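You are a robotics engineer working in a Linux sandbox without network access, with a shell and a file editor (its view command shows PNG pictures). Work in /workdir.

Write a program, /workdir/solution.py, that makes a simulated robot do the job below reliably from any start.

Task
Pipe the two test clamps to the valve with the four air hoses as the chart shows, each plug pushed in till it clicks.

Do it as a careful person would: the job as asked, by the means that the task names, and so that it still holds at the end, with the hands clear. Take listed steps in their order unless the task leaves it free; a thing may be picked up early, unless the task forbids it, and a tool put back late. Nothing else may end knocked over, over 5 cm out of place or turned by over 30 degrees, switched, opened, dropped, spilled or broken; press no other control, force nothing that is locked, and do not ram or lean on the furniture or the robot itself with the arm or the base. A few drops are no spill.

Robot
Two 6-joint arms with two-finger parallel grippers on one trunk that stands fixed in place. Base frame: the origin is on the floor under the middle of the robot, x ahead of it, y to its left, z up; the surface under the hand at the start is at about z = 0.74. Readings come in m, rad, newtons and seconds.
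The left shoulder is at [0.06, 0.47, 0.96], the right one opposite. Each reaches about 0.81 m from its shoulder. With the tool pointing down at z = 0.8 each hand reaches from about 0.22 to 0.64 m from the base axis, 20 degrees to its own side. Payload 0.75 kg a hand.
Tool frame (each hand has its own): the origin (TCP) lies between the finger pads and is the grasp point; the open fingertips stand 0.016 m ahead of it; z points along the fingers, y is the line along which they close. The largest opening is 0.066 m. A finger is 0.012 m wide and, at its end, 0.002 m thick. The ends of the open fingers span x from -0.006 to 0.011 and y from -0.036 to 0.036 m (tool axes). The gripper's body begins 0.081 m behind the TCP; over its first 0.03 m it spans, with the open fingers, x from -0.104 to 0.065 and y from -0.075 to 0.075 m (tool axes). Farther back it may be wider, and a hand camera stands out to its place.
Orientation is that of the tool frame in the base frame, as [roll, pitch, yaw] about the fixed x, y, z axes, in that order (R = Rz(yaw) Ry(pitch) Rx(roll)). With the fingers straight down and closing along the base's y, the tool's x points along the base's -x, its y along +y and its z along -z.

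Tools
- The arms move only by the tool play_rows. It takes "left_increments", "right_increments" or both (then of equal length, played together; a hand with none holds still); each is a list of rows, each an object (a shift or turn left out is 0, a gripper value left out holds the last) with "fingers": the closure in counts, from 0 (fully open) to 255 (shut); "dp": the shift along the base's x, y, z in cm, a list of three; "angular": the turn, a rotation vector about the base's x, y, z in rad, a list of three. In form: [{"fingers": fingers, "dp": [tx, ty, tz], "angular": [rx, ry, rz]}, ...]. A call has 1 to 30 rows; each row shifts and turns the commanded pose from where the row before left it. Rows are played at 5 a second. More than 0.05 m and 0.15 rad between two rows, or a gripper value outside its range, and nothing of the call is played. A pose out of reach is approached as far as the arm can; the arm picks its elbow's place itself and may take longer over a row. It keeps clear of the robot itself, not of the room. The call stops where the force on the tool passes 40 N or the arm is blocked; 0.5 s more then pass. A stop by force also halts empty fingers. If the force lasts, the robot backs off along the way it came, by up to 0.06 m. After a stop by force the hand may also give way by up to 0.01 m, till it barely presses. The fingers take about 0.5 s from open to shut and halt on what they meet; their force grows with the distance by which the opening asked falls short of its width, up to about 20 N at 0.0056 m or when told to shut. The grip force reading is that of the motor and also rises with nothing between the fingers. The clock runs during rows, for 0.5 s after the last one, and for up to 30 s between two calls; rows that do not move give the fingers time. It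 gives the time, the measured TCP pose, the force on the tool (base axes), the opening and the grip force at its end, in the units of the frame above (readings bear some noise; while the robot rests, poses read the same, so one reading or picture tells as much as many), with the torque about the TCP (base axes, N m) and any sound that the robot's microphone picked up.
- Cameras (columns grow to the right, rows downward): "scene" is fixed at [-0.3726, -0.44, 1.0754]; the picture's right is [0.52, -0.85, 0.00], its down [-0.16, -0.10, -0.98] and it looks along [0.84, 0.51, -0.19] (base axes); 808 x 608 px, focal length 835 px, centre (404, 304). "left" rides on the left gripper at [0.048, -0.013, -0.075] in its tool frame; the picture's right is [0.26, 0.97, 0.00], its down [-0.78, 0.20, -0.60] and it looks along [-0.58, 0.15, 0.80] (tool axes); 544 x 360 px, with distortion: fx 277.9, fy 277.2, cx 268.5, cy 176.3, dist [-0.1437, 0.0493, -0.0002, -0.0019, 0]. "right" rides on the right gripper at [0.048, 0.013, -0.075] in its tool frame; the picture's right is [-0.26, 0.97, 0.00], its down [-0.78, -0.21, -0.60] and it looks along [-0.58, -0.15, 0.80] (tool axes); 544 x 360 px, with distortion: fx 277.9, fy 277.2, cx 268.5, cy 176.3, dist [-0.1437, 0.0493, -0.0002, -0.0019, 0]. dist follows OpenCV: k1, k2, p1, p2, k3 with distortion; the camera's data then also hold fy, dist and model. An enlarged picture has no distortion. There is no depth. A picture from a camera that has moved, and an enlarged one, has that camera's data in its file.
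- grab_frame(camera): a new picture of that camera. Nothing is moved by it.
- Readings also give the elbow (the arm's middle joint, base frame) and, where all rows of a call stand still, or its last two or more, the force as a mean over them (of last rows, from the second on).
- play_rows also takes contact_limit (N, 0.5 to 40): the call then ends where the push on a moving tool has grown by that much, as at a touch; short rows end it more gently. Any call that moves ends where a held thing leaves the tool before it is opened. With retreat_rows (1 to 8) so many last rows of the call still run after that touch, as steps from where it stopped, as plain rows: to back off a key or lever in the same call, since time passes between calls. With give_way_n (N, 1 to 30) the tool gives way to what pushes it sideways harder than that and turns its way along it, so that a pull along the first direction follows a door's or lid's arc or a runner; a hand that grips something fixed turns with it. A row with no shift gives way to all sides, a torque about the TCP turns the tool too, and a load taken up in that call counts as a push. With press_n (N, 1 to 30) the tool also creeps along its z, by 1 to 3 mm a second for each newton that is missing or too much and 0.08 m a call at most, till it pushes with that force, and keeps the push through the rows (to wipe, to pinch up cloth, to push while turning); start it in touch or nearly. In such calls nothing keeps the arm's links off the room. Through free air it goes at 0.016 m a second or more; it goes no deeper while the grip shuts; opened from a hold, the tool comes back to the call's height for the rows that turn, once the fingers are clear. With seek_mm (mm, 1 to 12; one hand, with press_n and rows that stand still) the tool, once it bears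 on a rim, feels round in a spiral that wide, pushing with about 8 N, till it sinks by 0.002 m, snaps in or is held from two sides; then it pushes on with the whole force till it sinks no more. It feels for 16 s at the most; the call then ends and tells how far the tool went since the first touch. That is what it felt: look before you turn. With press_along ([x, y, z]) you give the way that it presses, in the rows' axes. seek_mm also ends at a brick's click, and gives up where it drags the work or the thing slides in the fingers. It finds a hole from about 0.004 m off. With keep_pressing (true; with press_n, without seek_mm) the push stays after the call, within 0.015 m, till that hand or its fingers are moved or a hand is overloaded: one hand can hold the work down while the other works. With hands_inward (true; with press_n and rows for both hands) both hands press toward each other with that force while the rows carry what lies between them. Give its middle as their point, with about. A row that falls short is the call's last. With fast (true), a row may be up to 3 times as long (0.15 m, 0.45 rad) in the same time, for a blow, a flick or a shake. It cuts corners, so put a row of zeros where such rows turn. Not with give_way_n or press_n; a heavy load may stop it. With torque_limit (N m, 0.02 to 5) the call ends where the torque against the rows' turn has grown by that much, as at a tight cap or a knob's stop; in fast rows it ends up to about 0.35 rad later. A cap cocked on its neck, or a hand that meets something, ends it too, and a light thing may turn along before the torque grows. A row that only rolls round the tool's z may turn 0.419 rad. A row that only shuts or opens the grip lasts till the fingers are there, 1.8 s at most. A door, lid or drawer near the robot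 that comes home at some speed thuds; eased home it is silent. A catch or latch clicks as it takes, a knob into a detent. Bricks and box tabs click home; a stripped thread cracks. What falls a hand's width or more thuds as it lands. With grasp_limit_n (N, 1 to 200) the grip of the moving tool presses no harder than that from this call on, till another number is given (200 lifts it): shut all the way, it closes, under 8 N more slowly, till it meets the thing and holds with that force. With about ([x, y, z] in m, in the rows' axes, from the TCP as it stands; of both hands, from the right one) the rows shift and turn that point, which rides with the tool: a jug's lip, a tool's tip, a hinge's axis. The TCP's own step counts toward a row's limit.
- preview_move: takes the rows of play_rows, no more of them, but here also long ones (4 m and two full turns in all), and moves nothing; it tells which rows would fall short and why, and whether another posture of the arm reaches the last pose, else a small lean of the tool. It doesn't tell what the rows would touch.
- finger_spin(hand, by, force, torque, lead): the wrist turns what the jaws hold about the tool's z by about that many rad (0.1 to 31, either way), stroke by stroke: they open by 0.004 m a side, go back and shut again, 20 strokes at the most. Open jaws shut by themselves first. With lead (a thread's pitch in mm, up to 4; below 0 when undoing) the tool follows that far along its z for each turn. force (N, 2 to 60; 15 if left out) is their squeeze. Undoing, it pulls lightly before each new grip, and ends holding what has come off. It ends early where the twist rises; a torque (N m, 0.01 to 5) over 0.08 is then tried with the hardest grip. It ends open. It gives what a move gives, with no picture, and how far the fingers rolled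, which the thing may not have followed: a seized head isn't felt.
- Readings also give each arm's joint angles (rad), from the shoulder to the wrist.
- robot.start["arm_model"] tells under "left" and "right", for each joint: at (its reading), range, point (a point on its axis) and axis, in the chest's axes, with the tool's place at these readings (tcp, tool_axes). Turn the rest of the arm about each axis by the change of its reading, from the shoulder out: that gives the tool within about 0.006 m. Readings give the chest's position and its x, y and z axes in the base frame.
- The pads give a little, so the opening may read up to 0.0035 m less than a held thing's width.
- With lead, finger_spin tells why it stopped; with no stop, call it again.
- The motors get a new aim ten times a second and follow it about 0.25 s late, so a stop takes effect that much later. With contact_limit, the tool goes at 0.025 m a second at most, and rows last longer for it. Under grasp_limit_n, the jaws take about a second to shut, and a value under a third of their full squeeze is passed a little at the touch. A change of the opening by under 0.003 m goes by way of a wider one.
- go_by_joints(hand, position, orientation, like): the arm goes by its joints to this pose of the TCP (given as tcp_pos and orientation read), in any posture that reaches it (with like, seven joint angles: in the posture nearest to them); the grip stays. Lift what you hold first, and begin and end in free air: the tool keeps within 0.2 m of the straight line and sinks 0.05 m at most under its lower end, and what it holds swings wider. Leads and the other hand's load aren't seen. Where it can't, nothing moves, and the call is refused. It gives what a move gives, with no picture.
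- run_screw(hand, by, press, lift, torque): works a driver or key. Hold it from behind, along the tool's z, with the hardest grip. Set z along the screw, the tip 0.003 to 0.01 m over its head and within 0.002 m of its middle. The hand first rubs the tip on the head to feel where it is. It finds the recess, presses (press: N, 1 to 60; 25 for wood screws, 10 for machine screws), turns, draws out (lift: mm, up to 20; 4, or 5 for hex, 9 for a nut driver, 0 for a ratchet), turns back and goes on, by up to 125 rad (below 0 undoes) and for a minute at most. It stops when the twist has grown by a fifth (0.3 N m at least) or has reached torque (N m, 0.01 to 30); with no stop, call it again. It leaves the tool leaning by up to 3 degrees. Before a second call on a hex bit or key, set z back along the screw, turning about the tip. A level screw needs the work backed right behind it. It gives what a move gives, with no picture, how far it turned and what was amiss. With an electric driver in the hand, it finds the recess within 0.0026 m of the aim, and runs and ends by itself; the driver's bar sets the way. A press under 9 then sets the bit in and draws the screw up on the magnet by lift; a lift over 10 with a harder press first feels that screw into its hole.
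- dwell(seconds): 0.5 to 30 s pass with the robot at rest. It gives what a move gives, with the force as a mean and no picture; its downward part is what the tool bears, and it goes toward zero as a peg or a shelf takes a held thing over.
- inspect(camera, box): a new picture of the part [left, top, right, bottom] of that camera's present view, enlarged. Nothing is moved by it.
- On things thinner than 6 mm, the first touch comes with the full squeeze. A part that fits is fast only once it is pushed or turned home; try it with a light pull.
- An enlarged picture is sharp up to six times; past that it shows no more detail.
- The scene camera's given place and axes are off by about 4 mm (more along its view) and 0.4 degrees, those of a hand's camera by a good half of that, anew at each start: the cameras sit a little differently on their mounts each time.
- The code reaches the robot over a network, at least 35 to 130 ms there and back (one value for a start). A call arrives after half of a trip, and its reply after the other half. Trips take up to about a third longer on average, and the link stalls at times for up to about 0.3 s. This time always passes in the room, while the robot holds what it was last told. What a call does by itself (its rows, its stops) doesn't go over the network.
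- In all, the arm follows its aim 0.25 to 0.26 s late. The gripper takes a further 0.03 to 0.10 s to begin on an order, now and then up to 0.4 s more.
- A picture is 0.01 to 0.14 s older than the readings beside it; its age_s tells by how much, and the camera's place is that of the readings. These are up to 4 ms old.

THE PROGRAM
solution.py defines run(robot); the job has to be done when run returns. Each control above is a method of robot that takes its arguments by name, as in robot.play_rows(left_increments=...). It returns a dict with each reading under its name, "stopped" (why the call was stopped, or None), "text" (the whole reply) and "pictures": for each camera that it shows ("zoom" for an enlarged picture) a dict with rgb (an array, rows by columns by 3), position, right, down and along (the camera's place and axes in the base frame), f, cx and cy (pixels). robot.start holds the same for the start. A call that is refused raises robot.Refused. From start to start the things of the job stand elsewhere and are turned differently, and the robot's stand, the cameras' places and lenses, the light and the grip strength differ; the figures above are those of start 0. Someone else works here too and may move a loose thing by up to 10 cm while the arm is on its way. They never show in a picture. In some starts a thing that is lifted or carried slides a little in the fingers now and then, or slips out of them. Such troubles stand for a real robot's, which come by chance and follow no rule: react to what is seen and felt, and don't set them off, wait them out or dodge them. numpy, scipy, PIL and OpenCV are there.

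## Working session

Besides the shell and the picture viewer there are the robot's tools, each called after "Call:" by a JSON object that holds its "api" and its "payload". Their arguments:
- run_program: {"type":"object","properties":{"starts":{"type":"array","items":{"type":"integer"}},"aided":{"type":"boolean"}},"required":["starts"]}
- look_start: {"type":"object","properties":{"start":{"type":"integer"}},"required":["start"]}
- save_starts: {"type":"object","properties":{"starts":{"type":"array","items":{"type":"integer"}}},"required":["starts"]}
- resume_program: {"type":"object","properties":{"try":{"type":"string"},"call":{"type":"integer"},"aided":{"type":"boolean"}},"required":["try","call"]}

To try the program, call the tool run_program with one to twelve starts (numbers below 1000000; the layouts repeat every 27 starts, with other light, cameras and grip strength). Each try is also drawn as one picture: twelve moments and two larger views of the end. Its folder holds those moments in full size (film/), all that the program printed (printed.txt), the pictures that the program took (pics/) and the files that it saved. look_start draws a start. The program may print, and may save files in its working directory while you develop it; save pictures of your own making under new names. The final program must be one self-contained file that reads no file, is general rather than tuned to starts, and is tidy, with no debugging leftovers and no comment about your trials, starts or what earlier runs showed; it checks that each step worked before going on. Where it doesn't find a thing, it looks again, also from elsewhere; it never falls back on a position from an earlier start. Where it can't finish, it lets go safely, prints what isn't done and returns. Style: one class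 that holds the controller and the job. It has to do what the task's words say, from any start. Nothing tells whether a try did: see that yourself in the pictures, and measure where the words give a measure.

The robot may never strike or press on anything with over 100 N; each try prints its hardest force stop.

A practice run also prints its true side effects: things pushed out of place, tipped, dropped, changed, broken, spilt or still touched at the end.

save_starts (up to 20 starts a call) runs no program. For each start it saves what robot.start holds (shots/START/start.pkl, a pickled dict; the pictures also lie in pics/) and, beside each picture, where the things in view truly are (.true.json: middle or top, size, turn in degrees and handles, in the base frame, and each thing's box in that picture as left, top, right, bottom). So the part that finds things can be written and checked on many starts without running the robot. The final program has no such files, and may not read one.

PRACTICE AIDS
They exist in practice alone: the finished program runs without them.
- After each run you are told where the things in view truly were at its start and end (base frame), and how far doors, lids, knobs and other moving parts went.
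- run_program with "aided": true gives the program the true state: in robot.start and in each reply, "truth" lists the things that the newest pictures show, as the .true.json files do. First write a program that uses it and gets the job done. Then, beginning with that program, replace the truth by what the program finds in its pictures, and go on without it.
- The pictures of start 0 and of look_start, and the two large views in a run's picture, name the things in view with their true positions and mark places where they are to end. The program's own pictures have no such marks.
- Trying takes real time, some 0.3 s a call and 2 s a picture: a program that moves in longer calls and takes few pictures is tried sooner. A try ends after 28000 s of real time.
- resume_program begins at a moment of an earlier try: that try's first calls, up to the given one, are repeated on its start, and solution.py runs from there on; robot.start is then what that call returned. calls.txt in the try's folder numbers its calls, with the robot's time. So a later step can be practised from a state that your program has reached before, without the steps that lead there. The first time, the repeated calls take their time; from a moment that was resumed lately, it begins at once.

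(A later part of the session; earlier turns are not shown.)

```bash
cd /workdir && sed -n 760,1300p prog.py
```

```text
    def loose_end(scene):
        """Where the loose plug nearest to its arm lies, or would lie if the hose went on straight."""
        ends = [plug.place for plug in scene.plugs]
        known = scene.anchors + ends
        if len(known) < 2 and scene.bits:
            start = known[0] if known else min((bit.place for bit in scene.bits), key=lambda p: scene.arm.side * p[1])
            last = max(scene.bits, key=lambda bit: length(bit.place - start))
            way, onwards = (last.place - start)[:2], along(last.heading)
            hidden = max(HOSE_LENGTH - length(way), 0.03)
            ends.append(last.place + np.r_[hidden * onwards * np.sign(onwards @ way), 0])
        return max(ends, key=lambda end: scene.arm.side * end[1] - max(-0.25 - end[0], 0) * 9, default=None)

    @staticmethod
    def material_maps(view, colour):
        if colour == "black":
            sleeve = np.clip((np.percentile(view.light, 90) - view.light - 0.4) / 1.0, 0, 1)
            sleeve = sleeve * greyness(view.tint)
        else:
            sleeve = shade(view.tint, colour)
        return {"sleeve": sleeve, "brass": shade(view.tint, "brass")}

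    def measure_lying(self, view, plug):
        """Refines the place and heading of a plug from close by; its size tells whether it rests above the bench."""
        def centre(x):
            return np.r_[x[:2], SLEEVE_RADIUS] + x[3] * upwards / upwards[2]

        def parts(x):
            return plug_parts(centre(x), np.r_[along(x[2]), 0])

        upwards, maps = view.place - plug.place, self.material_maps(view, plug.colour)
        start = np.r_[plug.place[:2] - 0.006 * along(plug.heading), plug.heading, 0]
        for rise in (0.015, 1e-4):
            x, found = fit_outline(view, maps, parts, start, start, np.array([0.005, 0.005, 8, rise]))
            if x[3] > 0.006 and found > 0.25:
                break
        plug.place, plug.heading = centre(x), x[2]

    # ---- Picking up and towing ----

    def grips(self, arm, scene, spots, to_insert, slack=0):
        """All ways for this arm to take hold at these spots, the best first."""
        grips, things = [], scene.own | scene.others
        for spot in spots:
            if to_insert:
                ways = product([0], [TILT], [0, -8, 8, -15, 15] + [-22, 22] * (slack > 0))
            elif spot.radius == SLEEVE_RADIUS:
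                ways = product([0, 180], [0, TILT, -20], [0, -10, 10, -18, 18, -25, 25])
            else:
                ways = product([0, 180], [0, TILT, -20], [0, -10, 10])
            ways = np.array(list(ways))
            forward, sideways = along(spot.heading), along(spot.heading + 90)
            beyond = np.arange(0.003, 0.0135, 0.001)
            offsets = np.multiply.outer([1, -1], spot.radius + beyond)[..., None, None] * sideways
            taken = sample(things, spot.place[:2] + offsets + np.linspace(-0.008, 0.008, 9)[:, None] * forward)
            room = np.where(taken.mean(-1) > 0.2, beyond, beyond[-1]).min(-1)
            fingers = spot.radius + np.minimum(room / 2 - 0.0017, 0.005)
            crowding = np.clip((0.009 - room) / 0.006, 0, 1).sum() * (5.5 if to_insert else 3)

            poses = np.c_[np.zeros((len(ways), 3)), ways + [spot.heading, 0, 0]]
            axes = tool_axes(poses)
            height = spot.place[2] - spot.radius + (abs(axes[:, 2]) @ [0.006, fingers.mean(), FINGERTIP])
            depth = (spot.place[2] - height - 0.002 * axes[:, 2, 0]) / axes[:, 2, 2]
            poses[:, :3] = spot.place - 0.002 * axes[:, :, 0] - depth[:, None] * axes[:, :, 2]
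            poses[:, :2] += sideways * (fingers[0] - fingers[1]) / 2
            possible = self.overreach(arm, poses) < slack
            possible &= ~self.collides(poses) & ~self.collides(drawn_back(poses, 0.05))
            costs = crowding + (ways[:, 2] / 15) ** 2 + (spot.radius == HOSE_RADIUS) * (1 + abs(ways[:, 1]) / 40)
            stems = poses[:, 1] + (0.03 - poses[:, 2]) * axes[:, 1, 2] / axes[:, 2, 2]
            costs += 3 * (spot.place[0] > -0.14) * (abs(stems[:, None] - self.legs()) < 0.016).any(1)
            for pose, cost in zip(poses[possible], costs[possible]):
                grips.append(SimpleNamespace(arm=arm, spot=spot, pose=pose, opening=fingers.sum(), cost=cost,
                                             to_insert=to_insert))
        return sorted(grips, key=lambda grip: grip.cost)

    def look_closely(self, grip, colour):
        """The grip as it has to be, seen from just above it."""
        view = self.picture(grip.arm, HOVER)
        scene = self.scene(self.survey([view]), colour)
        spots = scene.plugs if grip.spot.radius == SLEEVE_RADIUS else scene.bits
        spots = [spot for spot in spots if length(spot.place - grip.spot.place) < 0.04]
        if grip.spot.radius == SLEEVE_RADIUS:
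            for plug in spots:
                self.measure_lying(view, plug)
        grips = [other for other in self.grips(grip.arm, scene, spots, grip.to_insert, 0.004)
                 if abs(wrap(other.pose[3] - grip.pose[3])) < 60]
        return min(grips, default=None, key=lambda other: other.cost + length(other.pose[4:] - grip.pose[4:]) / 8
                   + length(other.spot.place - grip.spot.place) / 0.01)

    def home_in(self, grip, colour):
        """Hovers over the spot, and looks again till the grip is as planned."""
        arm, misses = grip.arm, 0
        self.move(arm, drawn_back(grip.pose, 0.13), pace=0.035)
        self.set_fingers(arm, 0.027 if grip.pose[0] > -0.05 else 0.045)
        for tolerance in (12, 12, 16, 20):
            aside = shifted(grip.pose, np.r_[0.01 * misses * along(grip.pose[3]), 0])
            self.move(arm, drawn_back(aside, 0.05 + 0.01 * misses))
            seen = self.look_closely(grip, colour)
            if not seen:
                misses += 1
            elif (length(seen.pose[:3] - grip.pose[:3]) < 0.014
                  and abs(wrap(seen.pose[3:] - grip.pose[3:])).max() < tolerance):
                return seen
            if misses > 2:
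                break
            grip = seen or grip
        raise RuntimeError(f"no hold on the {colour} hose where it was seen")

    def touch_down(self, arm, pose, on_bench):
        """Comes down along the fingers in short steps till their tips touch the bench.

        A hand that leans sideways keeps pressing, so that it sinks while the fingers shut.
        """
        forces = []
        for distance in [0.036, 0.026, 0.018, 0.012, 0.008, 0.005, 0.002, -0.001] + [-0.004, -0.007] * on_bench:
            sag = arm.sag
            self.move(arm, drawn_back(pose, distance))
            forces.append(arm.force[2])
            if distance < 0.015 and forces[-1] > np.median(forces[1:4]) + 7:
                arm.sag = sag
                if abs(pose[5]) < 12:
                    self.move(arm, drawn_back(self.pose(arm), 0.001))
                return

    def grasp(self, grip, colour):
        """Comes down over the spot till the fingertips touch the bench, and shuts the fingers."""
        arm = grip.arm
        self.tried_spots.append(grip.spot.place)
        grip = self.home_in(grip, colour)
        self.set_fingers(arm, grip.opening)
        self.touch_down(arm, grip.pose, bool(grip.spot.place[2] < 0.01))
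        self.set_fingers(arm, 0)
        self.check_hold(arm, grip.spot.radius)
        arm.put_down = drawn_back(self.pose(arm), 0.003)
        self.tried_spots.pop()
        return grip

    def take(self, grip, colour):
        """Grasps a spot and lifts it, a plug first backwards from under what covers its nose."""
        arm, spot = grip.arm, self.grasp(grip, colour).spot
        clear = shifted(self.pose(arm), np.r_[-spot.covered * along(spot.heading), 0])
        self.move(arm, shifted(clear, [0, 0, 0.008]), shifted(clear, [0, 0, 0.04]))
        self.check_hold(arm, spot.radius)

    @staticmethod
    def check_hold(arm, radius):
        least = 0.0115 if radius == SLEEVE_RADIUS else 0.0005
        if not least < arm.gap < 2 * radius + 0.001:
            raise RuntimeError(f"the {arm.name} fingers do not hold what they should")

    def pin(self, scene, arm, *poses):
        """Has the other hand hold back a hose that lies over this one, well clear of these poses."""
        def clear(grip):
            return not sample(beside, grip.spot.place) and all(
                (pose[1] - grip.pose[1]) * arm.side > 0.12
                and length((drawn_back(pose, depth) - drawn_back(grip.pose, depth))[:2]) > 0.23
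                for pose in poses for depth in (WRIST / 2, WRIST))

        beside = grown(scene.own, 21)
        grips = [(grip.cost + 2 * self.failures_at(grip.spot) + 8 * grip.pose[1] * arm.side, grip, upper.colour)
                 for upper in scene.covers for grip in self.grips(arm.other, upper, upper.plugs + upper.bits, False)
                 if clear(grip)]
        if grips:
            self.grasp(*min(grips, key=lambda option: option[0])[1:])

    def unpin(self, arm):
        if arm.other.put_down is not None:
            self.let_go(arm.other)
            self.park(arm.other)

    @staticmethod
    def over_bench(pose):
        """The nearest pose in which a hand can turn freely in front of the rig."""
        return np.r_[min(pose[0], -0.09), pose[1], max(pose[2], 0.075), pose[3:]]

    def let_go(self, arm):
        self.set_fingers(arm, max(arm.gap, 0.004) + 0.01)
        arm.put_down = None
        self.move(arm, drawn_back(self.pose(arm), 0.03))
        self.move(arm, drawn_back(self.pose(arm), 0.1))

    def plan_shift(self, scene, end):
        """The grip and goal that leave the end of the hose best placed for the arm that fits it.

        Also gives whether the hand then faces away from that end.
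        """
        def beyond(values, limit):
            return 100 * np.maximum(values - limit, 0)

        arm, side, legs = scene.arm, scene.arm.side, self.legs()
        nearest = max(self.edge + 0.08, STAND_FRONT + 0.117 - self.origin[0])
        goals = np.array(list(product(np.arange(-0.06, nearest - 0.04, -0.02), np.arange(-0.15, 0.56, 0.02) * side,
                                      np.array([65, 90, 115]) * side)))
        places, headings, ones = goals[:, :2], goals[:, 2], np.ones(len(goals))
        clearance = cv2.distanceTransform((~scene.others).astype(np.uint8), cv2.DIST_L2, 5) / 1000
        spots = [spot for spot in scene.plugs + scene.bits if length(spot.place - end) < 0.3]
        best = (np.inf, None, None)
        for grip in [grip for each in self.arms for grip in self.grips(each, scene, spots, False)]:
            spot, trail = grip.spot, length(end - grip.spot.place)
            ahead = along(spot.heading) @ (end - spot.place)[:2]
            forwards = spot.heading + 180 * (ahead < 0)
            swing, way = wrap(headings - forwards), places - spot.place[:2]
            turned = self.unwound(grip.arm, grip.pose)[3] + swing
            landing = places + trail * along(headings)
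            picks = np.c_[landing, 0.016 * ones, headings, TILT * ones, 0 * ones]
            drops = np.c_[places, (grip.pose[2] + 0.004) * ones, turned, grip.pose[4] * ones, 0 * ones]
            cost = (grip.cost + (grip.arm is not arm) + 12 * trail + 20 * (trail - abs(ahead))
                    + 4 * length(way) + abs(swing) / 60 + 2 * self.failures_at(spot)
                    + beyond(self.overreach(arm, picks), -0.03) + beyond(-length(landing - end[:2]), -0.04)
                    + beyond(landing[:, 0], -0.07) / 3 + beyond(-landing[:, 0], -nearest) / 2
                    + beyond(-sample(clearance, landing), -0.03) + beyond(-sample(clearance, places), -0.02) / 2)
            cost += 4 * sum(under_loop(colour, landing) for colour in CHART if colour != scene.colour)
            crossed = (legs - spot.place[1]) * (landing[:, 1:] - legs) > 0
            in_the_air = np.interp(places[:, :1], [-0.16, -0.06], [0, 0.15])
            cost += (crossed * beyond(in_the_air, abs(landing[:, 1:] - legs))).max(1, initial=0)
            if ((legs - spot.place[1]) * (end[1] + 0.03 * along(forwards)[1] - legs) > 0).any():
                cost += beyond(way @ along(forwards), -0.06)
            possible = self.overreach(grip.arm, drops) < 0
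            possible &= abs(turned - heading_of(self.to_wrist(grip.arm, drops))) < TWIST
            if scene.anchors:
                possible &= length(drops[:, :3] - scene.anchors[0]) < self.leash(scene, spot, end)
                cost += 150 * trail * length(places - self.at_ease(scene, HOSE_LENGTH - trail))
            else:
                rear = places - min(HOSE_LENGTH - trail, 0.12 + trail) * along(headings)
                cost += beyond(-way @ along(forwards), 0) / 8 + beyond(-rear[:, 0], -nearest)
            better = np.flatnonzero(possible & (cost < best[0]))
            for choice in better[np.argsort(cost[better])]:
                if not self.collides(drops[choice]):
                    best = (cost[choice], grip, drops[choice], abs(wrap(grip.pose[3] - forwards)) > 90)
                    break
        if best[1] is None:
            raise RuntimeError(f"the {scene.colour} hose offers no hold")
        return best[1:]

    def failures_at(self, spot):
        return sum(length(spot.place - tried) < 0.025 for tried in self.tried_spots)

    @staticmethod
    def at_ease(scene, distance):
        """Where a hose that curves outwards from its fitted plug lies at this distance along it."""
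        bend = min(distance / BEND_RADIUS, np.radians(105))
        way = BEND_RADIUS * np.array([-np.sin(bend), 1 - np.cos(bend)]) + (distance - BEND_RADIUS * bend) * along(75)
        return scene.anchors[0][:2] + way * [1, scene.arm.side]

    @staticmethod
    def leash(scene, spot, end):
        """How far from its fitted plug this spot of a hose may be taken without drawing it taut."""
        return max(HOSE_LENGTH - length(end - spot.place) - 0.1, 0.88 * length(spot.place - scene.anchors[0]))

    def shift(self, scene, end):
        """Carries the end of a hose to a free place within its arm's reach.

        A hose curls as it slides, so it is laid out anew if its tail has swung to the bench's edge.
        """
        planned, goal, backwards = self.plan_shift(scene, end)
        arm = planned.arm
        self.pin(scene, arm, planned.pose, goal)
        self.take(planned, scene.colour)
        lift = [0, 0, min(0.04 + 0.55 * length(end - planned.spot.place), 0.16)]
        path = np.array([self.over_bench(shifted(pose, lift)) for pose in (arm.put_down, goal)])
        if end[0] < self.edge:
            path[1, 0] = -0.09
        for anchor in scene.anchors:
            ways = path[:, :3] - anchor
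            room = np.sqrt(np.maximum(self.leash(scene, planned.spot, end) ** 2 - ways[:, 2] ** 2, 0.06 ** 2))
            path[:, :2] = anchor[:2] + ways[:, :2] * np.minimum(room / length(ways[:, :2]), 1)[:, None]
        self.move(arm, *path, pace=0.018)
        self.move(arm, goal, pace=0.018)
        self.unpin(arm)
        for _ in range(LAYINGS):
            if scene.anchors or not self.hangs_over(arm, scene.colour):
                break
            self.lay_out(arm, 0 if arm is scene.arm else -0.1 * arm.side, backwards)
            self.move(arm, shifted(self.pose(arm), [-0.01, 0, -0.025]))
        self.let_go(arm)

    def lay_out(self, arm, y, backwards=False):
        """Lifts the whole hose by the end in hand and lays it down from its tail to this y.

        A hose that trails towards the middle is first drawn out from under the others.
        """
        pose, laying = self.pose(arm), shifted(LAYING * arm.mirror, [0, y, 0])
        pose[2] = max(pose[2], DRAWING[0, 2])
        if backwards:
            laying[:, 3:5] = laying[:, 3:5] * [1, -1] + [180, 0]
            lifting = [np.r_[pose[:2], 0.3, pose[3], 0, 0], np.r_[laying[0, :4], 0, 0]]
        elif wrap(pose[3]) * arm.side > 30:
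            lifting = [way for way in DRAWING * arm.mirror if (way[1] - pose[1]) * arm.side > 0]
            lifting.append(HANGING * arm.mirror)
        else:
            lifting = [np.r_[np.clip(pose[:2] - 0.1 * along(pose[3]), -0.45, 0.45), 0.3, pose[3], 45, 0]]
        self.move(arm, pose, *lifting, laying[0], pace=0.02)
        self.unpin(arm)
        self.listen(self.robot.dwell(seconds=3))
        self.move(arm, *laying[1:], pace=0.02)

    def hangs_over(self, arm, colour):
        """Whether the hose in hand comes to the bench's edge, as the other hand sees it past this arm."""
        views = []
        for pose, rows in zip(LOOKOUTS, (WHOLE, HOVER, HOVER)):
            self.move(arm.other, pose * arm.other.mirror, pace=0.035)
            views.append(self.top_view(self.picture(arm.other, rows)))
        hand, elbow = self.pose(arm), (self.reply[arm.name + "_elbow"] - self.origin) @ self.frame
        links = np.concatenate([np.linspace(drawn_back(hand, WRIST)[:3], end, 8) for end in (hand[:3], elbow)])
        for view in views:
            ray = GRID[view.masks[colour] & (GRID[..., 0] < self.edge + 0.03)][:, None] - view.place
            clearance = length(np.cross(ray, links - view.place)) / length(ray)
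            if (clearance > 0.075 * (colour == "black")).all(1).sum() > 50:
                return True
        return False

    # ---- Plugging in ----

    def measure_held(self, arm, colour, expected, last):
        """Where the plug is in the fingers ([x, y, z, tilt, skew]) and where the port is."""
        view = self.picture(arm, SLIT)
        maps = self.material_maps(view, colour)

        def parts(x):
            return plug_parts(view.tcp + view.tool @ x[:3], view.tool @ plug_axis(x)) + port_parts(x[5:])

        spread = np.array([0.004, 0.0015, 0.001, 4, 1, 0.003, 0.003, 0.003])
        layout, found = fit_outline(view, maps, parts, last, expected, spread)
        if not found > 0.2:
            raise RuntimeError(f"the {colour} plug is not seen before its port")
        return layout

    @staticmethod
    def in_line(layout, roll, distance):
        """The pose that has the plug on the port's axis with its tip this far before the port."""
        pose = np.array([0, 0, 0, 0, layout[3], roll], float)
        pose[:3] = layout[5:] - [distance, 0, 0] - tool_axes(pose) @ (layout[:3] + NOSE * plug_axis(layout))
        return pose

    def mouth(self, arm, layout):
        """The pose that has the plug's tip at the port, leaning no more than the arm's reach demands."""
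        for roll in -arm.side * np.arange(31):
            if self.overreach(arm, self.in_line(layout, roll, -0.02)) < 0:
                break
        return shifted(self.in_line(layout, roll, 0), arm.bias)

    def line_up(self, arm, colour, expected, layout, aim):
        """Brings the plug's tip just before the port, measuring both on the way."""
        mouth = shifted(self.mouth(arm, layout), aim)
        self.move(arm, shifted(mouth, [-0.036, 0, 0]))
        for distance in (0.028, 0.019, 0.005):
            for _ in range(6):
                rest = mouth[0] - self.pose(arm)[0]
                if rest > distance:
                    self.advance(arm, mouth, 0.001 + rest / 8)
            if distance > 0.01:
                self.check_hold(arm, SLEEVE_RADIUS)
                layout = self.measure_held(arm, colour, expected, layout)
                mouth = shifted(self.mouth(arm, layout), aim)
        if layout[0] > 0.009 or self.collides(shifted(mouth, [SEATED - 0.008, 0, 0])):
            raise RuntimeError(f"the {colour} plug has shifted in the fingers")
        return layout, mouth

    def push(self, arm, mouth):
        """Pushes along the port's axis, ever harder, till the plug clicks or sticks. Gives the depth."""
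        free, force, depth = arm.force[0], 0, self.pose(arm)[0] - mouth[0]
        self.heard = ""
        while not self.clicked() and depth < 0.02 and force < (13 if depth < ENTERED else 45):
            before = depth
            if force:
                self.press(arm, mouth, force)
            else:
                self.advance(arm, mouth, 0.0015, learn=False)
            depth, resistance = self.pose(arm)[0] - mouth[0], free - arm.force[0]
            if depth - before < 0.001 or (not force and resistance > 3):
                force += 3
            if length(arm.force) > 32 or (depth < ENTERED and resistance > 11):
                break
        if self.clicked():
            self.press(arm, mouth, min(force, 12))
        self.aim(arm, [arm.q + arm.sag])
        return depth

    def clicked(self):
        return self.heard.rfind("snap") > self.heard.rfind("pop")

    def push_from_behind(self, arm, mouth, layout):
        """Takes hold of a plug that is half in behind its sleeve, where the fingers cannot slide, and pushes."""
        behind = shifted(mouth, [layout[0] - 0.022, 0, -0.004])
        self.set_fingers(arm, 0.02)
        self.move(arm, shifted(behind, [0.002, 0, 0]))
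        self.advance(arm, behind, 0.003)
        self.advance(arm, behind, 0.002)
        self.set_fingers(arm, 0)
        if arm.gap > 0.003:
            self.push(arm, behind)

    def insert(self, arm, colour, name):
        """Pushes the plug in hand into its port till it clicks."""
        layout = expected = np.r_[0.002, 0, 0.011, TILT, 0, PORTS[name]]
        before = shifted(self.mouth(arm, layout), [-0.043, 0, 0])
        self.move(arm, before)
        for aim in AIMS * [1, arm.side, 1]:
            layout, mouth = self.line_up(arm, colour, expected, layout, aim)
            entered = self.push(arm, mouth) > ENTERED
            if self.clicked():
                arm.bias += np.clip(aim + (self.pose(arm) - mouth)[:3], -0.002, 0.002) * [0, 0.4, 0.4]
            elif entered:
                self.push_from_behind(arm, mouth, layout)
            if entered or self.clicked():
                break
        if not self.clicked():
            raise RuntimeError(f"the {colour} plug does not click into {name}")

    def plug_in(self, grip, scene):
        """Takes a plug and fits it; before the first of a hose's plugs, the hose is laid out towards its clamp."""
        arm, colour = grip.arm, scene.colour
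        name = next(name for name in CHART[colour] if name not in self.fitted)
        self.pin(scene, arm, grip.pose)
        self.take(grip, colour)
        if scene.anchors:
            self.move(arm, self.over_bench(self.pose(arm)), self.over_bench(np.r_[PORTS[name], 0, TILT, 0]))
        else:
            for _ in range(LAYINGS):
                self.lay_out(arm, PORTS[name][1])
                self.move(arm, np.r_[LAYING[-1, 0], PORTS[name][1], LAYING[-1, 2], 0, TILT, 0], pace=0.012)
                arm.put_down = shifted(SET_ASIDE * arm.mirror, [0, PORTS[name][1], 0])
                if not self.hangs_over(arm, colour):
                    break
        self.insert(arm, colour, name)
        self.fitted.add(name)
        self.heights, self.tries[colour] = self.obstacles(), 0
        self.let_go(arm)

    # ---- The job ----

    def put_back(self, arm):
        if arm.put_down is not None and arm.gap > 0.0005:
            above, pose = shifted(arm.put_down, [0, 0, 0.04]), self.pose(arm)
            self.move(arm, np.r_[min(pose[0], -0.06), pose[1:]], self.over_bench(pose), self.over_bench(above))
            self.move(arm, above, arm.put_down)

    def recover(self):
        """Lays down what a hand still holds and lifts both hands clear."""
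        for arm in self.arms:
            if not self.attempt(self.put_back, arm):
                self.attempt(self.put_back, arm)
            if arm.gap < 0.05:
                self.attempt(self.let_go, arm)

    def exposure(self, scene):
        """How close (0 to 1) a hose lies to the bench's edge."""
        x = np.sort(GRID[scene.own][:, 0])
        return np.interp(x[50] - self.edge, [0.04, 0.08], [1, 0]) if len(x) > 50 else 0

    @staticmethod
    def hinders(scene, other):
        """Whether this hose, once fitted, is in the way of taking or moving the other one."""
        if other is scene or other.end is None or scene.anchors:
            return False
        if other.arm is scene.arm and not other.grips and scene.colour not in other.upper:
            return True
        return bool(under_loop(scene.colour, other.end))

    @staticmethod
    def entrainment(scene):
        """How far the hoses that lie over this one reach beyond the end by which it is drawn out."""
        side = scene.arm.side
        reaches = [np.percentile(GRID[upper.own][:, 1] * side, 95) for upper in scene.covers if upper.own.any()]
        return 0 if scene.end is None else max([0] + [reach - scene.end[1] * side for reach in reaches])

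    def next_step(self, bench):
        """The colour, method and arguments of the most promising step.

        A hose that is begun is finished first, then come those at the bench's edge, and of crossed
        hoses the upper one. Ends that are or will be out of reach are moved before loops cover them.
        """
        scenes = [self.scene(bench, colour) for colour in CHART if len(self.ports_fitted(colour)) < 2]
        for scene in scenes:
            scene.end, scene.upper = self.loose_end(scene), self.lying_over(bench, scene.colour)
            scene.grips, scene.exposure = self.grips(scene.arm, scene, scene.plugs, True), self.exposure(scene)
            scene.covers = [other for other in scenes if other.colour in scene.upper and not scene.anchors]
        under = [[other is scene or other.colour in scene.upper for other in scenes] for scene in scenes]
        under = np.linalg.matrix_power(under, len(scenes))
        options = []
        for order, (scene, depth) in enumerate(zip(scenes, (under & ~under.T).sum(1))):
            tries = self.tries[scene.colour]
            rank = (order + len(scene.covers)) / 2 + 1.5 * tries - 40 * len(scene.anchors)
            rank += 8 * depth + 20 * self.entrainment(scene)
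            rank -= 12 * max(other.exposure for other in scenes if other is scene or scene.colour in other.upper)
            hindrance = 7 * any(self.hinders(scene, other) for other in scenes)
            for grip in scene.grips:
                cost = grip.cost + 2 * self.failures_at(grip.spot) + 2.5 * (grip.spot.heading * scene.arm.side < 0)
                options.append((rank + cost + hindrance, scene.colour, self.plug_in, grip, scene))
            if scene.end is not None:
                threatened = any(self.hinders(other, scene) for other in scenes)
                cost = 4.5 + tries / 2 + hindrance * (not threatened) if scene.grips else -2
                options.append((rank + cost, scene.colour, self.shift, scene, scene.end))
        if not options:
            raise RuntimeError("no loose hose is in sight")
        return min(options, key=lambda option: option[0])[1:]

    def do_step(self, variant):
        """Looks over the bench and does what is best done next."""
        bench = self.overview(variant)
        self.finished = len(self.fitted) == len(PORTS)
        if not self.finished:
            colour, step, *arguments = self.next_step(bench)
            self.tries[colour] += 1
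            step(*arguments)

    def attempt(self, step, *arguments):
        """Whether the step went through."""
        try:
            step(*arguments)
            return True
        except (RuntimeError, ValueError, self.robot.Refused) as setback:
            print(f"Setback: {setback}.")
            return False

    def pipe(self):
        setbacks = 0
        for _ in range(ROUNDS):
            if not self.attempt(self.do_step, setbacks):
                setbacks += 1
                self.recover()
            if self.finished:
                break

    def work(self):
        if any(self.attempt(self.find_rig, variant) for variant in range(len(ELSEWHERE))):
            self.pipe()
        for arm in self.arms:
            self.attempt(self.park, arm)
        missing = [f"{colour} into {name}" for colour in CHART for name in CHART[colour] if name not in self.fitted]
        print(f"Not done: {', '.join(missing)}." if missing else "All eight plugs have clicked in.")


def run(robot):
    Piping(robot).work()
```

```bash
cd /workdir && ls; ls runs 2>/dev/null | tail -50; cat dev/ed.py; cat src/stub.py; cat dev/tracer.py
```

```text
__pycache__
dev
pics
prog.py
runs
shots
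solution.py
src
start0
tmp
064_start218
064_start219
064_start220
064_start222
064_start223
064_start224
064_start227
064_start229
064_start230
064_start232
064_start233
066_start1012
066_start1013
066_start1014
066_start1015
066_start1016
066_start1017
066_start1018
066_start1019
066_start1020
066_start1021
066_start1022
066_start1023
067_start1024
067_start1025
067_start1026
067_start1027
067_start1028
067_start1029
067_start1030
067_start1031
067_start1032
067_start1033
067_start1034
067_start1035
068_start1036
068_start1037
068_start1038
068_start540005
068_start540012
068_start540015
068_start540017
068_start540018
068_start540020
068_start540022
068_start540025
068_start540026
069_start540012
070_start540012
071_start540012
class Ed:
    def __init__(s,f='/workdir/prog.py'): s.f=f; s.s=open(f).read()
    def rep(s,a,b,n=1):
        assert s.s.count(a)==n,(a,s.s.count(a)); s.s=s.s.replace(a,b)
    def between(s,a,b,new):
        i=s.s.index(a); j=s.s.index(b,i) if b else len(s.s); s.s=s.s[:i]+new+s.s[j:]
    def __enter__(s): return s
    def __exit__(s,t,*a):
        if t is None: open(s.f,'w').write(s.s)
import sys; sys.path[:0]=['/workdir','/workdir/dev']
import tracer
def run(robot): tracer.main(robot)
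"""dev harness: runs prog.Piping with logging, overlays, snapshots"""
import sys,os,time,pickle,traceback,importlib
sys.path[:0]=['/workdir','/workdir/dev']
import prog
from prog import *
np.set_printoptions(precision=1,suppress=True,linewidth=220)
BG={'blue':(255,80,0),'black':(0,0,0),'green':(0,170,0),'red':(0,0,255),'brass':(0,200,255)}
MM=np.array([1000,1000,1000,1,1,1])
def px(p): return (int((p[1]-GRID[0,0,1])*1000),int((p[0]-GRID[0,0,0])*1000))
class Rec:
    def __init__(s,robot,n=0): s._r=robot; s.start=robot.start; s.Refused=robot.Refused; s.log=[]; s.n=n; s.truth=[]; s.rgb=None
    def __getattr__(s,k):
        f=getattr(s._r,k)
        def g(**kw):
            r=f(**kw); s.n+=1
            if r.get('pictures'): s.rgb=list(r['pictures'].values())[0]['rgb']; s.truth=r.get('truth') or []
            t=r.get('text','')
            for l in t.split('\n'):
                if l.startswith('stops so far'): continue
                if 'heard' in l: P('   HEARD',l)
                elif k not in('inspect','grab_frame') and not l.startswith(('time:','left_','right_','chest ','left joints allow','right joints allow','stopped in')): P('   TEXT',l)
            if 'out of reach' in t: P('   JOINTS',r['left_joint angles'],r['right_joint angles'])
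            if r.get('stopped'): P('   STOPPED',r['stopped'])
            return r
        return g
OUT=None; RB=None; CAP=5
def P(*a):
    if OUT: print(f'[{RB.n}]',*a,file=OUT,flush=True)
def overlay(view,parts,col,im):
    k=im.shape[1]/view.light.shape[1]
    for m,pts in parts:
        cv2.polylines(im,[cv2.convexHull(np.rint(((project(view,pts)+.5)*k-.5)*16).astype(np.int32))],True,col,1,cv2.LINE_AA,4)
SHARE=[0]
_fit=prog.fit_outline
def fit(view,maps,parts_of,start,*a,**k):
    r=_fit(view,maps,parts_of,start,*a,**k); x=r[0]; SHARE[0]=r[1]
    if OUT:
        im=np.ascontiguousarray(view.rgb[...,::-1]); overlay(view,parts_of(start),(0,255,255),im); overlay(view,parts_of(x),(255,0,255),im)
        cv2.putText(im,'%.2f'%r[1],(480,20),0,.6,(255,255,255),2); cv2.imwrite(f'v{RB.n:04d}_fit.jpg',im)
    return r
prog.fit_outline=fit
class T(Piping):
    def picture(s,arm,*a,**k):
        v=super().picture(arm,*a,**k); v.rgb=s.robot.rgb; v.n=s.robot.n; v.truth=s.robot.truth
        pickle.dump(v if 0 else dict(q=v.q,gap=v.gap,arm=arm.name,lens=v.lens,tcp=v.tcp,tool=v.tool,place=v.place,axes=v.axes,bench=arm.bench,eye=arm.eye,eye_axes=arm.eye_axes,truth=v.truth,origin=s.origin,frame=s.frame,rgb=v.rgb),open(f'view{v.n:04d}.pkl','wb'))
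        return v
    def true_plugs(s,view,colour):
        return [((np.array(t['centre'])-s.origin)@s.frame,t['yaw']+90) for t in view.truth if t['name']==colour+' hose plug']
    def find_rig(s,*a):
        super().find_rig(*a); P('eyes',[(a.mount-a.eye)*1000 for a in s.arms]); P('rig',s.origin*1000,heading_of(s.frame[:,0]).round(1),'edge',s.edge,[np.degrees(a.offset) for a in s.arms],[np.round(a.bench,2) for a in s.arms])
    def survey(s,views):
        B=super().survey(views); B.views=views
        im=np.full(GRID.shape,150,np.uint8); im[np.any([v.seen for v in views],0)]=255
        for n in B.masks: im[B.masks[n]]=BG[n]
        for p in B.plugs: cv2.line(im,px(p.place),px(p.place[:2]+.05*along(p.heading)),(255,0,255),2)
        if len(views)>1: s._im=im; s._imn=s.robot.n; s.save()
        return B
    def overview(s,*a):
        s.snap(); P('ROUND t',round(s.reply['time']),'fitted',len(s.fitted)); return super().overview(*a)
    def save(s): cv2.imwrite(f'v{s._imn:04d}_top.png',s._im[::-1,::-1][40:])
    def scene(s,B,colour,*a,**k):
        S=super().scene(B,colour,*a,**k); views=B.views
        if len(views)>1:
            for p in S.bits: cv2.circle(s._im,px(p.place),1,(0,255,255),-1)
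            s.save()
        else: cv2.imwrite(f'v{s.robot.n:04d}_near.jpg',views[0].rgb[...,::-1])
        P('  scene',colour,len(views),[(np.round(p.place[:2]*1000),int(p.heading),round(float(p.score),2)) for p in S.plugs],len(S.bits),'| true',list({(*np.round(p[:3]*1000).astype(int).tolist(),int(wrap(h))) for v in views for p,h in s.true_plugs(v,colour)}))
        return S
    def plan_shift(s,*a,**k):
        P('  end',a[1]*1000); t=time.time(); r=super().plan_shift(*a,**k); g,goal=r[:2]
        P('  tow plan',g.arm.name,'r',g.spot.radius,g.pose*MM,'open',round(g.opening*1000),'cost',round(g.cost,2),'->',goal*MM,round(time.time()-t,1))
        cv2.arrowedLine(s._im,px(g.pose),px(goal),(0,120,255),2,tipLength=.05); s.save(); return r
    def look_closely(s,*a,**k):
        g=super().look_closely(*a,**k); P('  close',*((g.pose*MM,'open',round(g.opening*1000),'cost',round(g.cost,2)) if g else ['NONE'])); return g
    def grasp(s,grip,*a,**k):
        cv2.circle(s._im,px(grip.pose),16,(0,120,255),2); s.save(); P(' take',grip.arm.name,grip.spot.radius,grip.pose*MM,'cost',round(grip.cost,2)); g=super().grasp(grip,*a,**k)
        P('  taken err',(drawn_back(grip.arm.put_down,-.003)-g.pose)*MM,'gap',round(grip.arm.gap*1000,1),'grip',s.reply[grip.arm.name+'_gripper_force']); return g
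    def measure_held(s,arm,*a,**k):
        t=time.time(); r=super().measure_held(arm,*a,**k); P('  held',r[:5]*[1000,1000,1000,1,1],'port',r[5:]*1000,'pose',s.pose(arm)*MM,'gap',round(arm.gap*1000,1),'share %.2f'%SHARE[0]); return r
    def aim(s,arm,aims,*a,**k):
        super().aim(arm,aims,*a,**k)
        if getattr(s,'_td',None) is not None: s._td.append((round(float(s.pose(arm)[2]-s._ref[2])*1000,1),round(float(arm.force[2]),1)))
        if getattr(s,'_verbose',0): P('     ',(s.pose(arm)-s.unwound(arm,s._ref))*MM,'F',arm.force,'gap',round(arm.gap*1000,1),'tip',s.true_tip(arm))
    def true_tip(s,arm):
        tcp=s.origin+s.frame@s.pose(arm)[:3]
        ts=[t for t in s.reply.get('truth') or [] if 'plug' in t['name'] and length(np.array(t['centre'])-tcp)<0.025]
        if not ts: return None
        t=ts[0]; o=np.array([min((.435,.485,.535),key=lambda v:abs(v-s.origin[0])),min((-.04,.01,.06),key=lambda v:abs(v-s.origin[1])),.74])
        c=np.array(t['centre']); port=min(ROW+o,key=lambda p:length(p-c)); h=wrap(t['yaw']+90)
        return np.r_[(c+np.r_[.0285*along(h),0]-port)*1000,h]
    def verbose(s,f,*a,**k):
        s._verbose=1
        try: return f(*a,**k)
        finally: s._verbose=0
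    def touch_down(s,arm,pose,*a,**k):
        s._ref=pose; n=s.robot.n; s._td=[]
        try: return super().touch_down(arm,pose,*a,**k)
        finally: P('  down in',s.robot.n-n,s._td); s._td=None
    def push(s,arm,mouth,*a,**k):
        s._ref=mouth; P('  push from',(s.pose(arm)-mouth)*MM,'mouth',mouth*MM,'F',arm.force); r=s.verbose(super().push,arm,mouth,*a,**k); P('  pushed',s.clicked(),round(r*1000,1),'bias',arm.bias*1000); return r
    def let_go(s,arm,*a,**k):
        P('  let go',arm.name,s.pose(arm)*MM,'gap',round(arm.gap*1000,1)); super().let_go(arm,*a,**k)
    def attempt(s,step,*a):
        def logged(*a):
            try: step(*a)
            except RuntimeError as e: P('  RECOVER',repr(e)); raise
        return super().attempt(logged,*a)
    def next_step(s,*a):
        r=super().next_step(*a); P('ATTEMPT',r[1].__name__,[r[0]]+([next(n for n in CHART[r[0]] if n not in s.fitted)] if r[1].__name__=='plug_in' else [])); return r
    def lying_over(s,m,a):
        r=super().lying_over(m,a)
        if r: P('  under',a,r)
        return r
    def lay_out(s,*a):
        super().lay_out(*a); s.shot('laid')
    def find_fingertips(s,*a):
        super().find_fingertips(*a); P('  tips share %.2f'%SHARE[0])
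    def move(s,arm,*a,**k):
        super().move(arm,*a,**k)
        e=(s.pose(arm)-s.unwound(arm,s.within_reach(arm,a[-1])))*MM
        if abs(e[:3]).max()>22 or abs(e[3:]).max()>6: P('   OFF',arm.name,e,'at',a[-1]*MM,'sag',np.degrees(arm.sag))
    def hangs_over(s,*a):
        r=super().hangs_over(*a); cv2.imwrite(f'v{s.robot.n:04d}_look.jpg',s.robot.rgb[...,::-1]); P('  HANGS' if r else '  tail fine'); return r
    def recover(s,*a):
        super().recover(*a); s._setbacks=getattr(s,'_setbacks',0)+1
        if s._setbacks>=CAP: raise SystemError('cap')
    def pin(s,scene,arm,*a):
        super().pin(scene,arm,*a)
        if scene.covers: P('  PINNED' if arm.other.put_down is not None else '  NOPIN',[c.colour for c in scene.covers])
    def push_from_behind(s,*a):
        P('  BEHIND'); super().push_from_behind(*a)
    def shot(s,tag=''):
        r=s.robot.grab_frame(camera='scene'); cv2.imwrite(f'v{s.robot.n:04d}_scene.jpg',r['pictures']['scene']['rgb'][...,::-1])
        P('  shot',tag,[(t['name'].split()[0],*np.round(((np.array(t['centre'])-s.origin)@s.frame)*1000).astype(int).tolist(),int(wrap(t['yaw']+90))) for t in r.get('truth') or [] if 'plug' in t['name']])
    def tail(s,colour,arm):
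        r=s.robot.grab_frame(camera='scene'); cv2.imwrite(f'v{s.robot.n:04d}_scene.jpg',r['pictures']['scene']['rgb'][...,::-1]); p=s.pose(arm)
        ts=[((np.array(t['centre'])-s.origin)@s.frame,t) for t in r.get('truth') or [] if t['name']==colour+' hose plug']
        return [(*np.round(c*1000).astype(int).tolist(),int(wrap(t['yaw']+90)),t.get('tilt')) for c,t in ts if length(c-p[:3])>0.04]
    def snap(s):
        d={k:v for k,v in s.__dict__.items() if k not in('robot','sightings','_im')}; d['reply']={k:v for k,v in d['reply'].items() if k!='pictures'}
        pickle.dump(d,open(f'snap{s.robot.n}.pkl','wb'))
def main(robot,script=None,resume=None):
    global OUT,RB
    OUT=open('out.txt','w'); RB=Rec(robot,resume[1] if resume else 0); t0=time.time()
    try:
        if resume:
            C=T.__new__(T); C.__dict__.update(pickle.load(open(f'/workdir/runs/{resume[0]}/snap{resume[1]}.pkl','rb'))); C.robot=RB; C.sightings=[]; C.__dict__.setdefault('popped',False); C.__dict__.setdefault('finished',False)
            C.arms[1].other,C.arms[0].other=C.arms
            for a in C.arms: a.__dict__.setdefault('mount',a.eye); a.__dict__.setdefault('limits',(np.array([[-3.05433, 3.05433], [-1.81514, 1.22173], [0.03491, 3.10669], [-3.05433, 3.05433], [-1.8326, 2.19911], [-3.05433, 3.05433]])+[.1,-.1]).T)
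        else: C=T(RB)
        script(C) if script else C.work()
        P('END fitted',len(C.fitted),'t',C.reply['time'],'real',round(time.time()-t0)); print('fitted',len(C.fitted))
    except BaseException:
        P(traceback.format_exc()); print(traceback.format_exc()[-600:])
```

```bash
cd /workdir/runs && for s in 540012 540005 540017 540022; do echo == $s; cat 068_start$s/printed.txt; ls 068_start$s | head; done; sed -n 1,5p 068_start540012/calls.txt | cut -c1-300; ls 068_start540012/pics | head -80
```

```text
== 540012
Setback: no hold on the red hose where it was seen.
Setback: no hold on the red hose where it was seen.
Setback: the right arm was stopped: stopped in row 12 (right hand): the force on the tool passed its limit at 40 N (the readings are from after the stop); the commanded pose is now the measured one.
Setback: the right arm was stopped: stopped in row 4 (right hand): the force on the tool passed its limit at 49 N (the readings are from after the stop); the commanded pose is now the measured one.
Setback: the right arm was stopped: stopped in row 6 (right hand): the arm was blocked; the commanded pose is now the measured one.
Setback: the right arm was stopped: stopped in row 4 (right hand): the force on the tool passed its limit at 40 N (the readings are from after the stop); the commanded pose is now the measured one.
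Setback: the right arm was stopped: stopped in row 5 (right hand): the force on the tool passed its limit at 40 N (the readings are from after the stop); the commanded pose is now the measured one.
Setback: the right arm was stopped: stopped in row 5 (right hand): the arm was blocked; the commanded pose is now the measured one.
Setback: the right arm was stopped: stopped in row 5 (right hand): the arm was blocked; the commanded pose is now the measured one.
Setback: the right arm was stopped: stopped in row 5 (right hand): the arm was blocked; the commanded pose is now the measured one.
Setback: the right arm was stopped: stopped in row 5 (right hand): the arm was blocked; the commanded pose is now the measured one.
Setback: the red plug has shifted in the fingers.
All eight plugs have clicked in.
calls.txt
film
film.png
pics
printed.txt
solution.py
== 540005
Setback: the right arm was stopped: stopped in row 1 (right hand): the held thing left the tool; the commanded pose is now the measured one.
Setback: the right fingers do not hold what they should.
All eight plugs have clicked in.
calls.txt
film
film.png
pics
printed.txt
solution.py
== 540017
Setback: the left arm was stopped: stopped in row 1 (left hand): the held thing left the tool; the commanded pose is now the measured one.
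All eight plugs have clicked in.
calls.txt
film
film.png
pics
printed.txt
solution.py
== 540022
Setback: the blue plug has shifted in the fingers.
All eight plugs have clicked in.
calls.txt
film
film.png
pics
printed.txt
solution.py
1 1.1 s play_rows
2 3.1 s play_rows
3 3.2 s inspect
4 8.3 s play_rows
5 9.3 s play_rows
000_left.json
000_left.png
000_right.json
000_right.png
000_scene.json
000_scene.png
003_zoom.json
003_zoom.png
007_zoom.json
007_zoom.png
010_zoom.json
010_zoom.png
012_zoom.json
012_zoom.png
015_zoom.json
015_zoom.png
017_zoom.json
017_zoom.png
020_zoom.json
020_zoom.png
025_zoom.json
025_zoom.png
029_zoom.json
029_zoom.png
032_zoom.json
032_zoom.png
034_zoom.json
034_zoom.png
037_zoom.json
037_zoom.png
039_zoom.json
039_zoom.png
042_zoom.json
042_zoom.png
045_zoom.json
045_zoom.png
046_zoom.json
046_zoom.png
047_zoom.json
047_zoom.png
048_zoom.json
048_zoom.png
053_zoom.json
053_zoom.png
079_zoom.json
079_zoom.png
081_zoom.json
081_zoom.png
083_zoom.json
083_zoom.png
089_zoom.json
089_zoom.png
092_zoom.json
092_zoom.png
123_zoom.json
123_zoom.png
124_zoom.json
124_zoom.png
125_zoom.json
125_zoom.png
126_zoom.json
126_zoom.png
131_zoom.json
131_zoom.png
133_zoom.json
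133_zoom.png
135_zoom.json
135_zoom.png
143_zoom.json
143_zoom.png
144_zoom.json
144_zoom.png
145_zoom.json
145_zoom.png
146_zoom.json
146_zoom.png
150_zoom.json
150_zoom.png
153_zoom.json
153_zoom.png
```

```bash
cd /workdir && python3 - <<'E'
import cv2,numpy as np
d='runs/068_start540012/pics/'
ims=[cv2.resize(cv2.imread(d+f'{n}_zoom.png'),(544,360)) for n in ('125','126','131','133','135','150')]
cv2.imwrite('tmp/p1.png',np.vstack([np.hstack(ims[:3]),np.hstack(ims[3:])]))
E
ls runs/068_start540012/pics | sed -n 80,140p | grep png | tr '\n' ' '
```

```text
153_zoom.png 155_zoom.png 163_zoom.png 164_zoom.png 165_zoom.png 166_zoom.png 172_zoom.png 196_zoom.png 197_zoom.png 198_zoom.png 199_zoom.png 204_zoom.png 249_zoom.png 250_zoom.png 251_zoom.png 252_zoom.png 257_zoom.png 275_zoom.png 299_zoom.png 301_zoom.png 303_zoom.png 312_zoom.png 313_zoom.png 314_zoom.png 315_zoom.png 319_zoom.png 335_zoom.png 362_zoom.png 364_zoom.png 366_zoom.png 371_zoom.png 
```

View /workdir/tmp/p1.png

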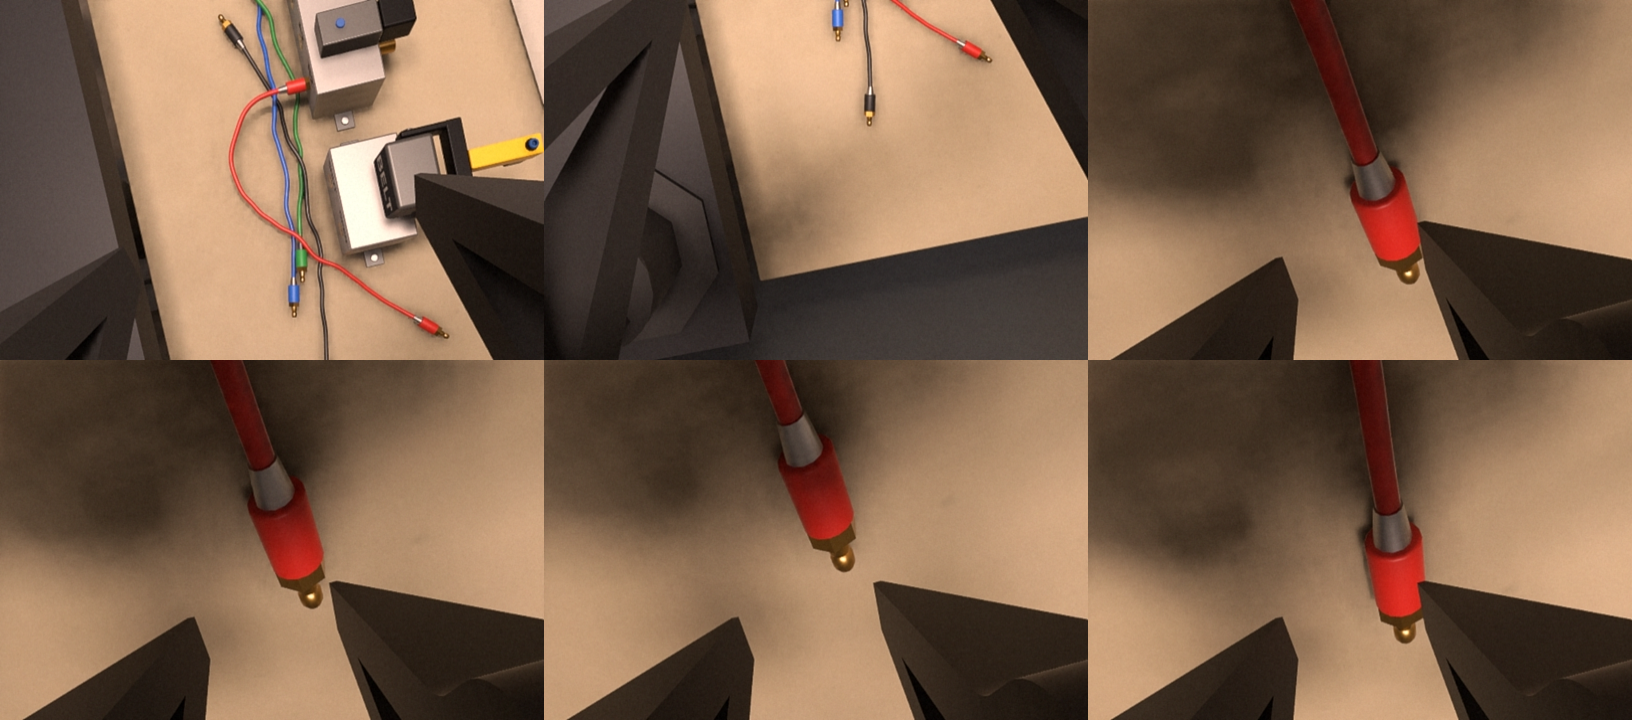

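```bash
cd /workdir && cp src/stub.py solution.py
```

```text
(no output)
```

Call:
{"api": "run_program", "payload": {"starts": [540012,540005,540017,540022], "aided": true}}

```text
start 540012: the program ran to its end; ended at 861 s after 669 calls; force stops 0; side effects: none; picture: runs/072_start540012/film.png
truly, at the start (base frame, m): blue air hose middle [0.386, -0.027, 0.745]; blue hose plug middle [0.391, 0.211, 0.747], turned 4.0 degrees; blue hose plug middle [0.359, -0.264, 0.747], turned 168.0 degrees; black air hose middle [0.39, -0.146, 0.746]; black hose plug middle [0.353, 0.084, 0.748], turned 25.0 degrees; black hose plug middle [0.359, -0.379, 0.748], turned 163.0 degrees; green air hose middle [0.397, 0.012, 0.747]; green hose plug middle [0.347, 0.24, 0.747], turned -160.0 degrees; green hose plug middle [0.381, -0.222, 0.748], turned -10.0 degrees
truly, at the end (base frame, m): blue air hose middle [0.3, 0.224, 0.762]; blue hose plug middle [0.421, 0.135, 0.78], turned -90.0 degrees; blue hose plug middle [0.421, 0.315, 0.78], turned -90.0 degrees; black air hose middle [0.301, 0.171, 0.76]; black hose plug middle [0.421, 0.085, 0.78], turned -90.0 degrees; black hose plug middle [0.421, 0.255, 0.78], turned -91.0 degrees; green air hose middle [0.306, -0.079, 0.769]; green hose plug middle [0.421, -0.195, 0.78], turned 90.0 degrees; green hose plug middle [0.421, 0.035, 0.78], turned 91.0 degrees; red air hose middle [0.297, -0.073, 0.76]; red hose plug middle [0.421, -0.015, 0.78], turned -90.0 degrees; red hose plug middle [0.421, -0.135, 0.78], turned -90.0 degrees
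All eight plugs have clicked in.
fitted 8

start 540005: the program ran to its end; ended at 753 s after 596 calls; force stops 0; side effects: none; picture: runs/072_start540005/film.png
truly, at the start (base frame, m): blue air hose middle [0.345, 0.034, 0.746]; blue hose plug middle [0.261, 0.256, 0.747], turned 31.0 degrees; blue hose plug middle [0.389, -0.199, 0.747], turned -179.0 degrees; black air hose middle [0.307, 0.026, 0.746]; black hose plug middle [0.371, 0.253, 0.747], turned -4.0 degrees; black hose plug middle [0.194, -0.181, 0.748], turned 140.0 degrees; green air hose middle [0.302, -0.056, 0.745]; green hose plug middle [0.23, 0.17, 0.747], turned 26.0 degrees; green hose plug middle [0.364, -0.287, 0.747], turned -169.0 degrees; red air hose middle [0.276, -0.033, 0.743]; red hose plug middle [0.328, 0.199, 0.747], turned -13.0 degrees; red hose plug middle [0.243, -0.269, 0.747], turned 171.0 degrees
truly, at the end (base frame, m): blue air hose middle [0.3, 0.124, 0.762]; blue hose plug middle [0.421, 0.035, 0.78], turned -89.0 degrees; blue hose plug middle [0.421, 0.215, 0.78], turned -91.0 degrees; black air hose middle [0.3, 0.071, 0.763]; black hose plug middle [0.421, -0.015, 0.78], turned -90.0 degrees; black hose plug middle [0.421, 0.155, 0.78], turned -90.0 degrees; green air hose middle [0.306, -0.18, 0.76]; green hose plug middle [0.421, -0.295, 0.78], turned -90.0 degrees; green hose plug middle [0.421, -0.065, 0.78], turned -90.0 degrees; red air hose middle [0.298, -0.172, 0.761]; red hose plug middle [0.421, -0.235, 0.78], turned -90.0 degrees; red hose plug middle [0.421, -0.115, 0.78], turned -90.0 degrees
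All eight plugs have clicked in.
fitted 8

start 540017: the program ran to its end; ended at 838 s after 657 calls; force stops 0; side effects: none; picture: runs/072_start540017/film.png
truly, at the start (base frame, m): blue air hose middle [0.487, 0.109, 0.743]; blue hose plug middle [0.538, 0.341, 0.747], turned -12.0 degrees; blue hose plug middle [0.447, -0.126, 0.747], turned 169.0 degrees; black air hose middle [0.503, -0.138, 0.743]; black hose plug middle [0.517, 0.1, 0.747], turned -2.0 degrees; black hose plug middle [0.501, -0.376, 0.747], turned 178.0 degrees; green air hose middle [0.367, 0.114, 0.743]; green hose plug middle [0.384, 0.351, 0.747], turned -2.0 degrees; green hose plug middle [0.363, -0.124, 0.747], turned 177.0 degrees; red air hose middle [0.309, 0.008, 0.743]; red hose plug middle [0.31, 0.246, 0.747], turned 1.0 degrees; red hose plug middle [0.318, -0.23, 0.747], turned -179.0 degrees
truly, at the end (base frame, m): blue air hose middle [0.401, 0.174, 0.767]; blue hose plug middle [0.52, 0.085, 0.78], turned 89.0 degrees; blue hose plug middle [0.521, 0.265, 0.78], turned 91.0 degrees; black air hose middle [0.4, 0.12, 0.76]; black hose plug middle [0.521, 0.035, 0.78], turned -88.0 degrees; black hose plug middle [0.521, 0.206, 0.78], turned -92.0 degrees; green air hose middle [0.406, -0.13, 0.759]; green hose plug middle [0.52, -0.245, 0.78], turned -90.0 degrees; green hose plug middle [0.521, -0.015, 0.78], turned -89.0 degrees; red air hose middle [0.397, -0.123, 0.761]; red hose plug middle [0.521, -0.065, 0.78], turned -90.0 degrees; red hose plug middle [0.521, -0.185, 0.78], turned -90.0 degrees
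All eight plugs have clicked in.
fitted 8

start 540022: the program ran to its end; ended at 887 s after 677 calls; force stops 0; side effects: none; picture: runs/072_start540022/film.png
truly, at the start (base frame, m): blue air hose middle [0.385, 0.158, 0.743]; blue hose plug middle [0.415, 0.394, 0.747], turned -6.0 degrees; blue hose plug middle [0.365, -0.079, 0.747], turned 174.0 degrees; black air hose middle [0.301, -0.026, 0.743]; black hose plug middle [0.305, 0.212, 0.747], turned 0.0 degrees; black hose plug middle [0.309, -0.264, 0.747], turned -180.0 degrees; green air hose middle [0.231, 0.088, 0.743]; green hose plug middle [0.227, 0.325, 0.747], turned -2.0 degrees; green hose plug middle [0.253, -0.149, 0.747], turned 179.0 degrees; red air hose middle [0.208, -0.065, 0.745]; red hose plug middle [0.261, 0.163, 0.748], turned -21.0 degrees; red hose plug middle [0.231, -0.296, 0.747], turned -164.0 degrees
truly, at the end (base frame, m): blue air hose middle [0.299, 0.223, 0.762]; blue hose plug middle [0.421, 0.135, 0.78], turned -89.0 degrees; blue hose plug middle [0.421, 0.315, 0.779], turned -93.0 degrees; black air hose middle [0.301, 0.171, 0.759]; black hose plug middle [0.421, 0.085, 0.78], turned -90.0 degrees; black hose plug middle [0.421, 0.255, 0.78], turned -91.0 degrees; green air hose middle [0.305, -0.082, 0.767]; green hose plug middle [0.421, -0.195, 0.78], turned -90.0 degrees; green hose plug middle [0.421, 0.035, 0.78], turned -89.0 degrees; red air hose middle [0.297, -0.069, 0.761]; red hose plug middle [0.421, -0.014, 0.78], turned -91.0 degrees; red hose plug middle [0.421, -0.135, 0.78], turned -89.0 degrees
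Setback: the blue plug has shifted in the fingers.
All eight plugs have clicked in.
fitted 8
```

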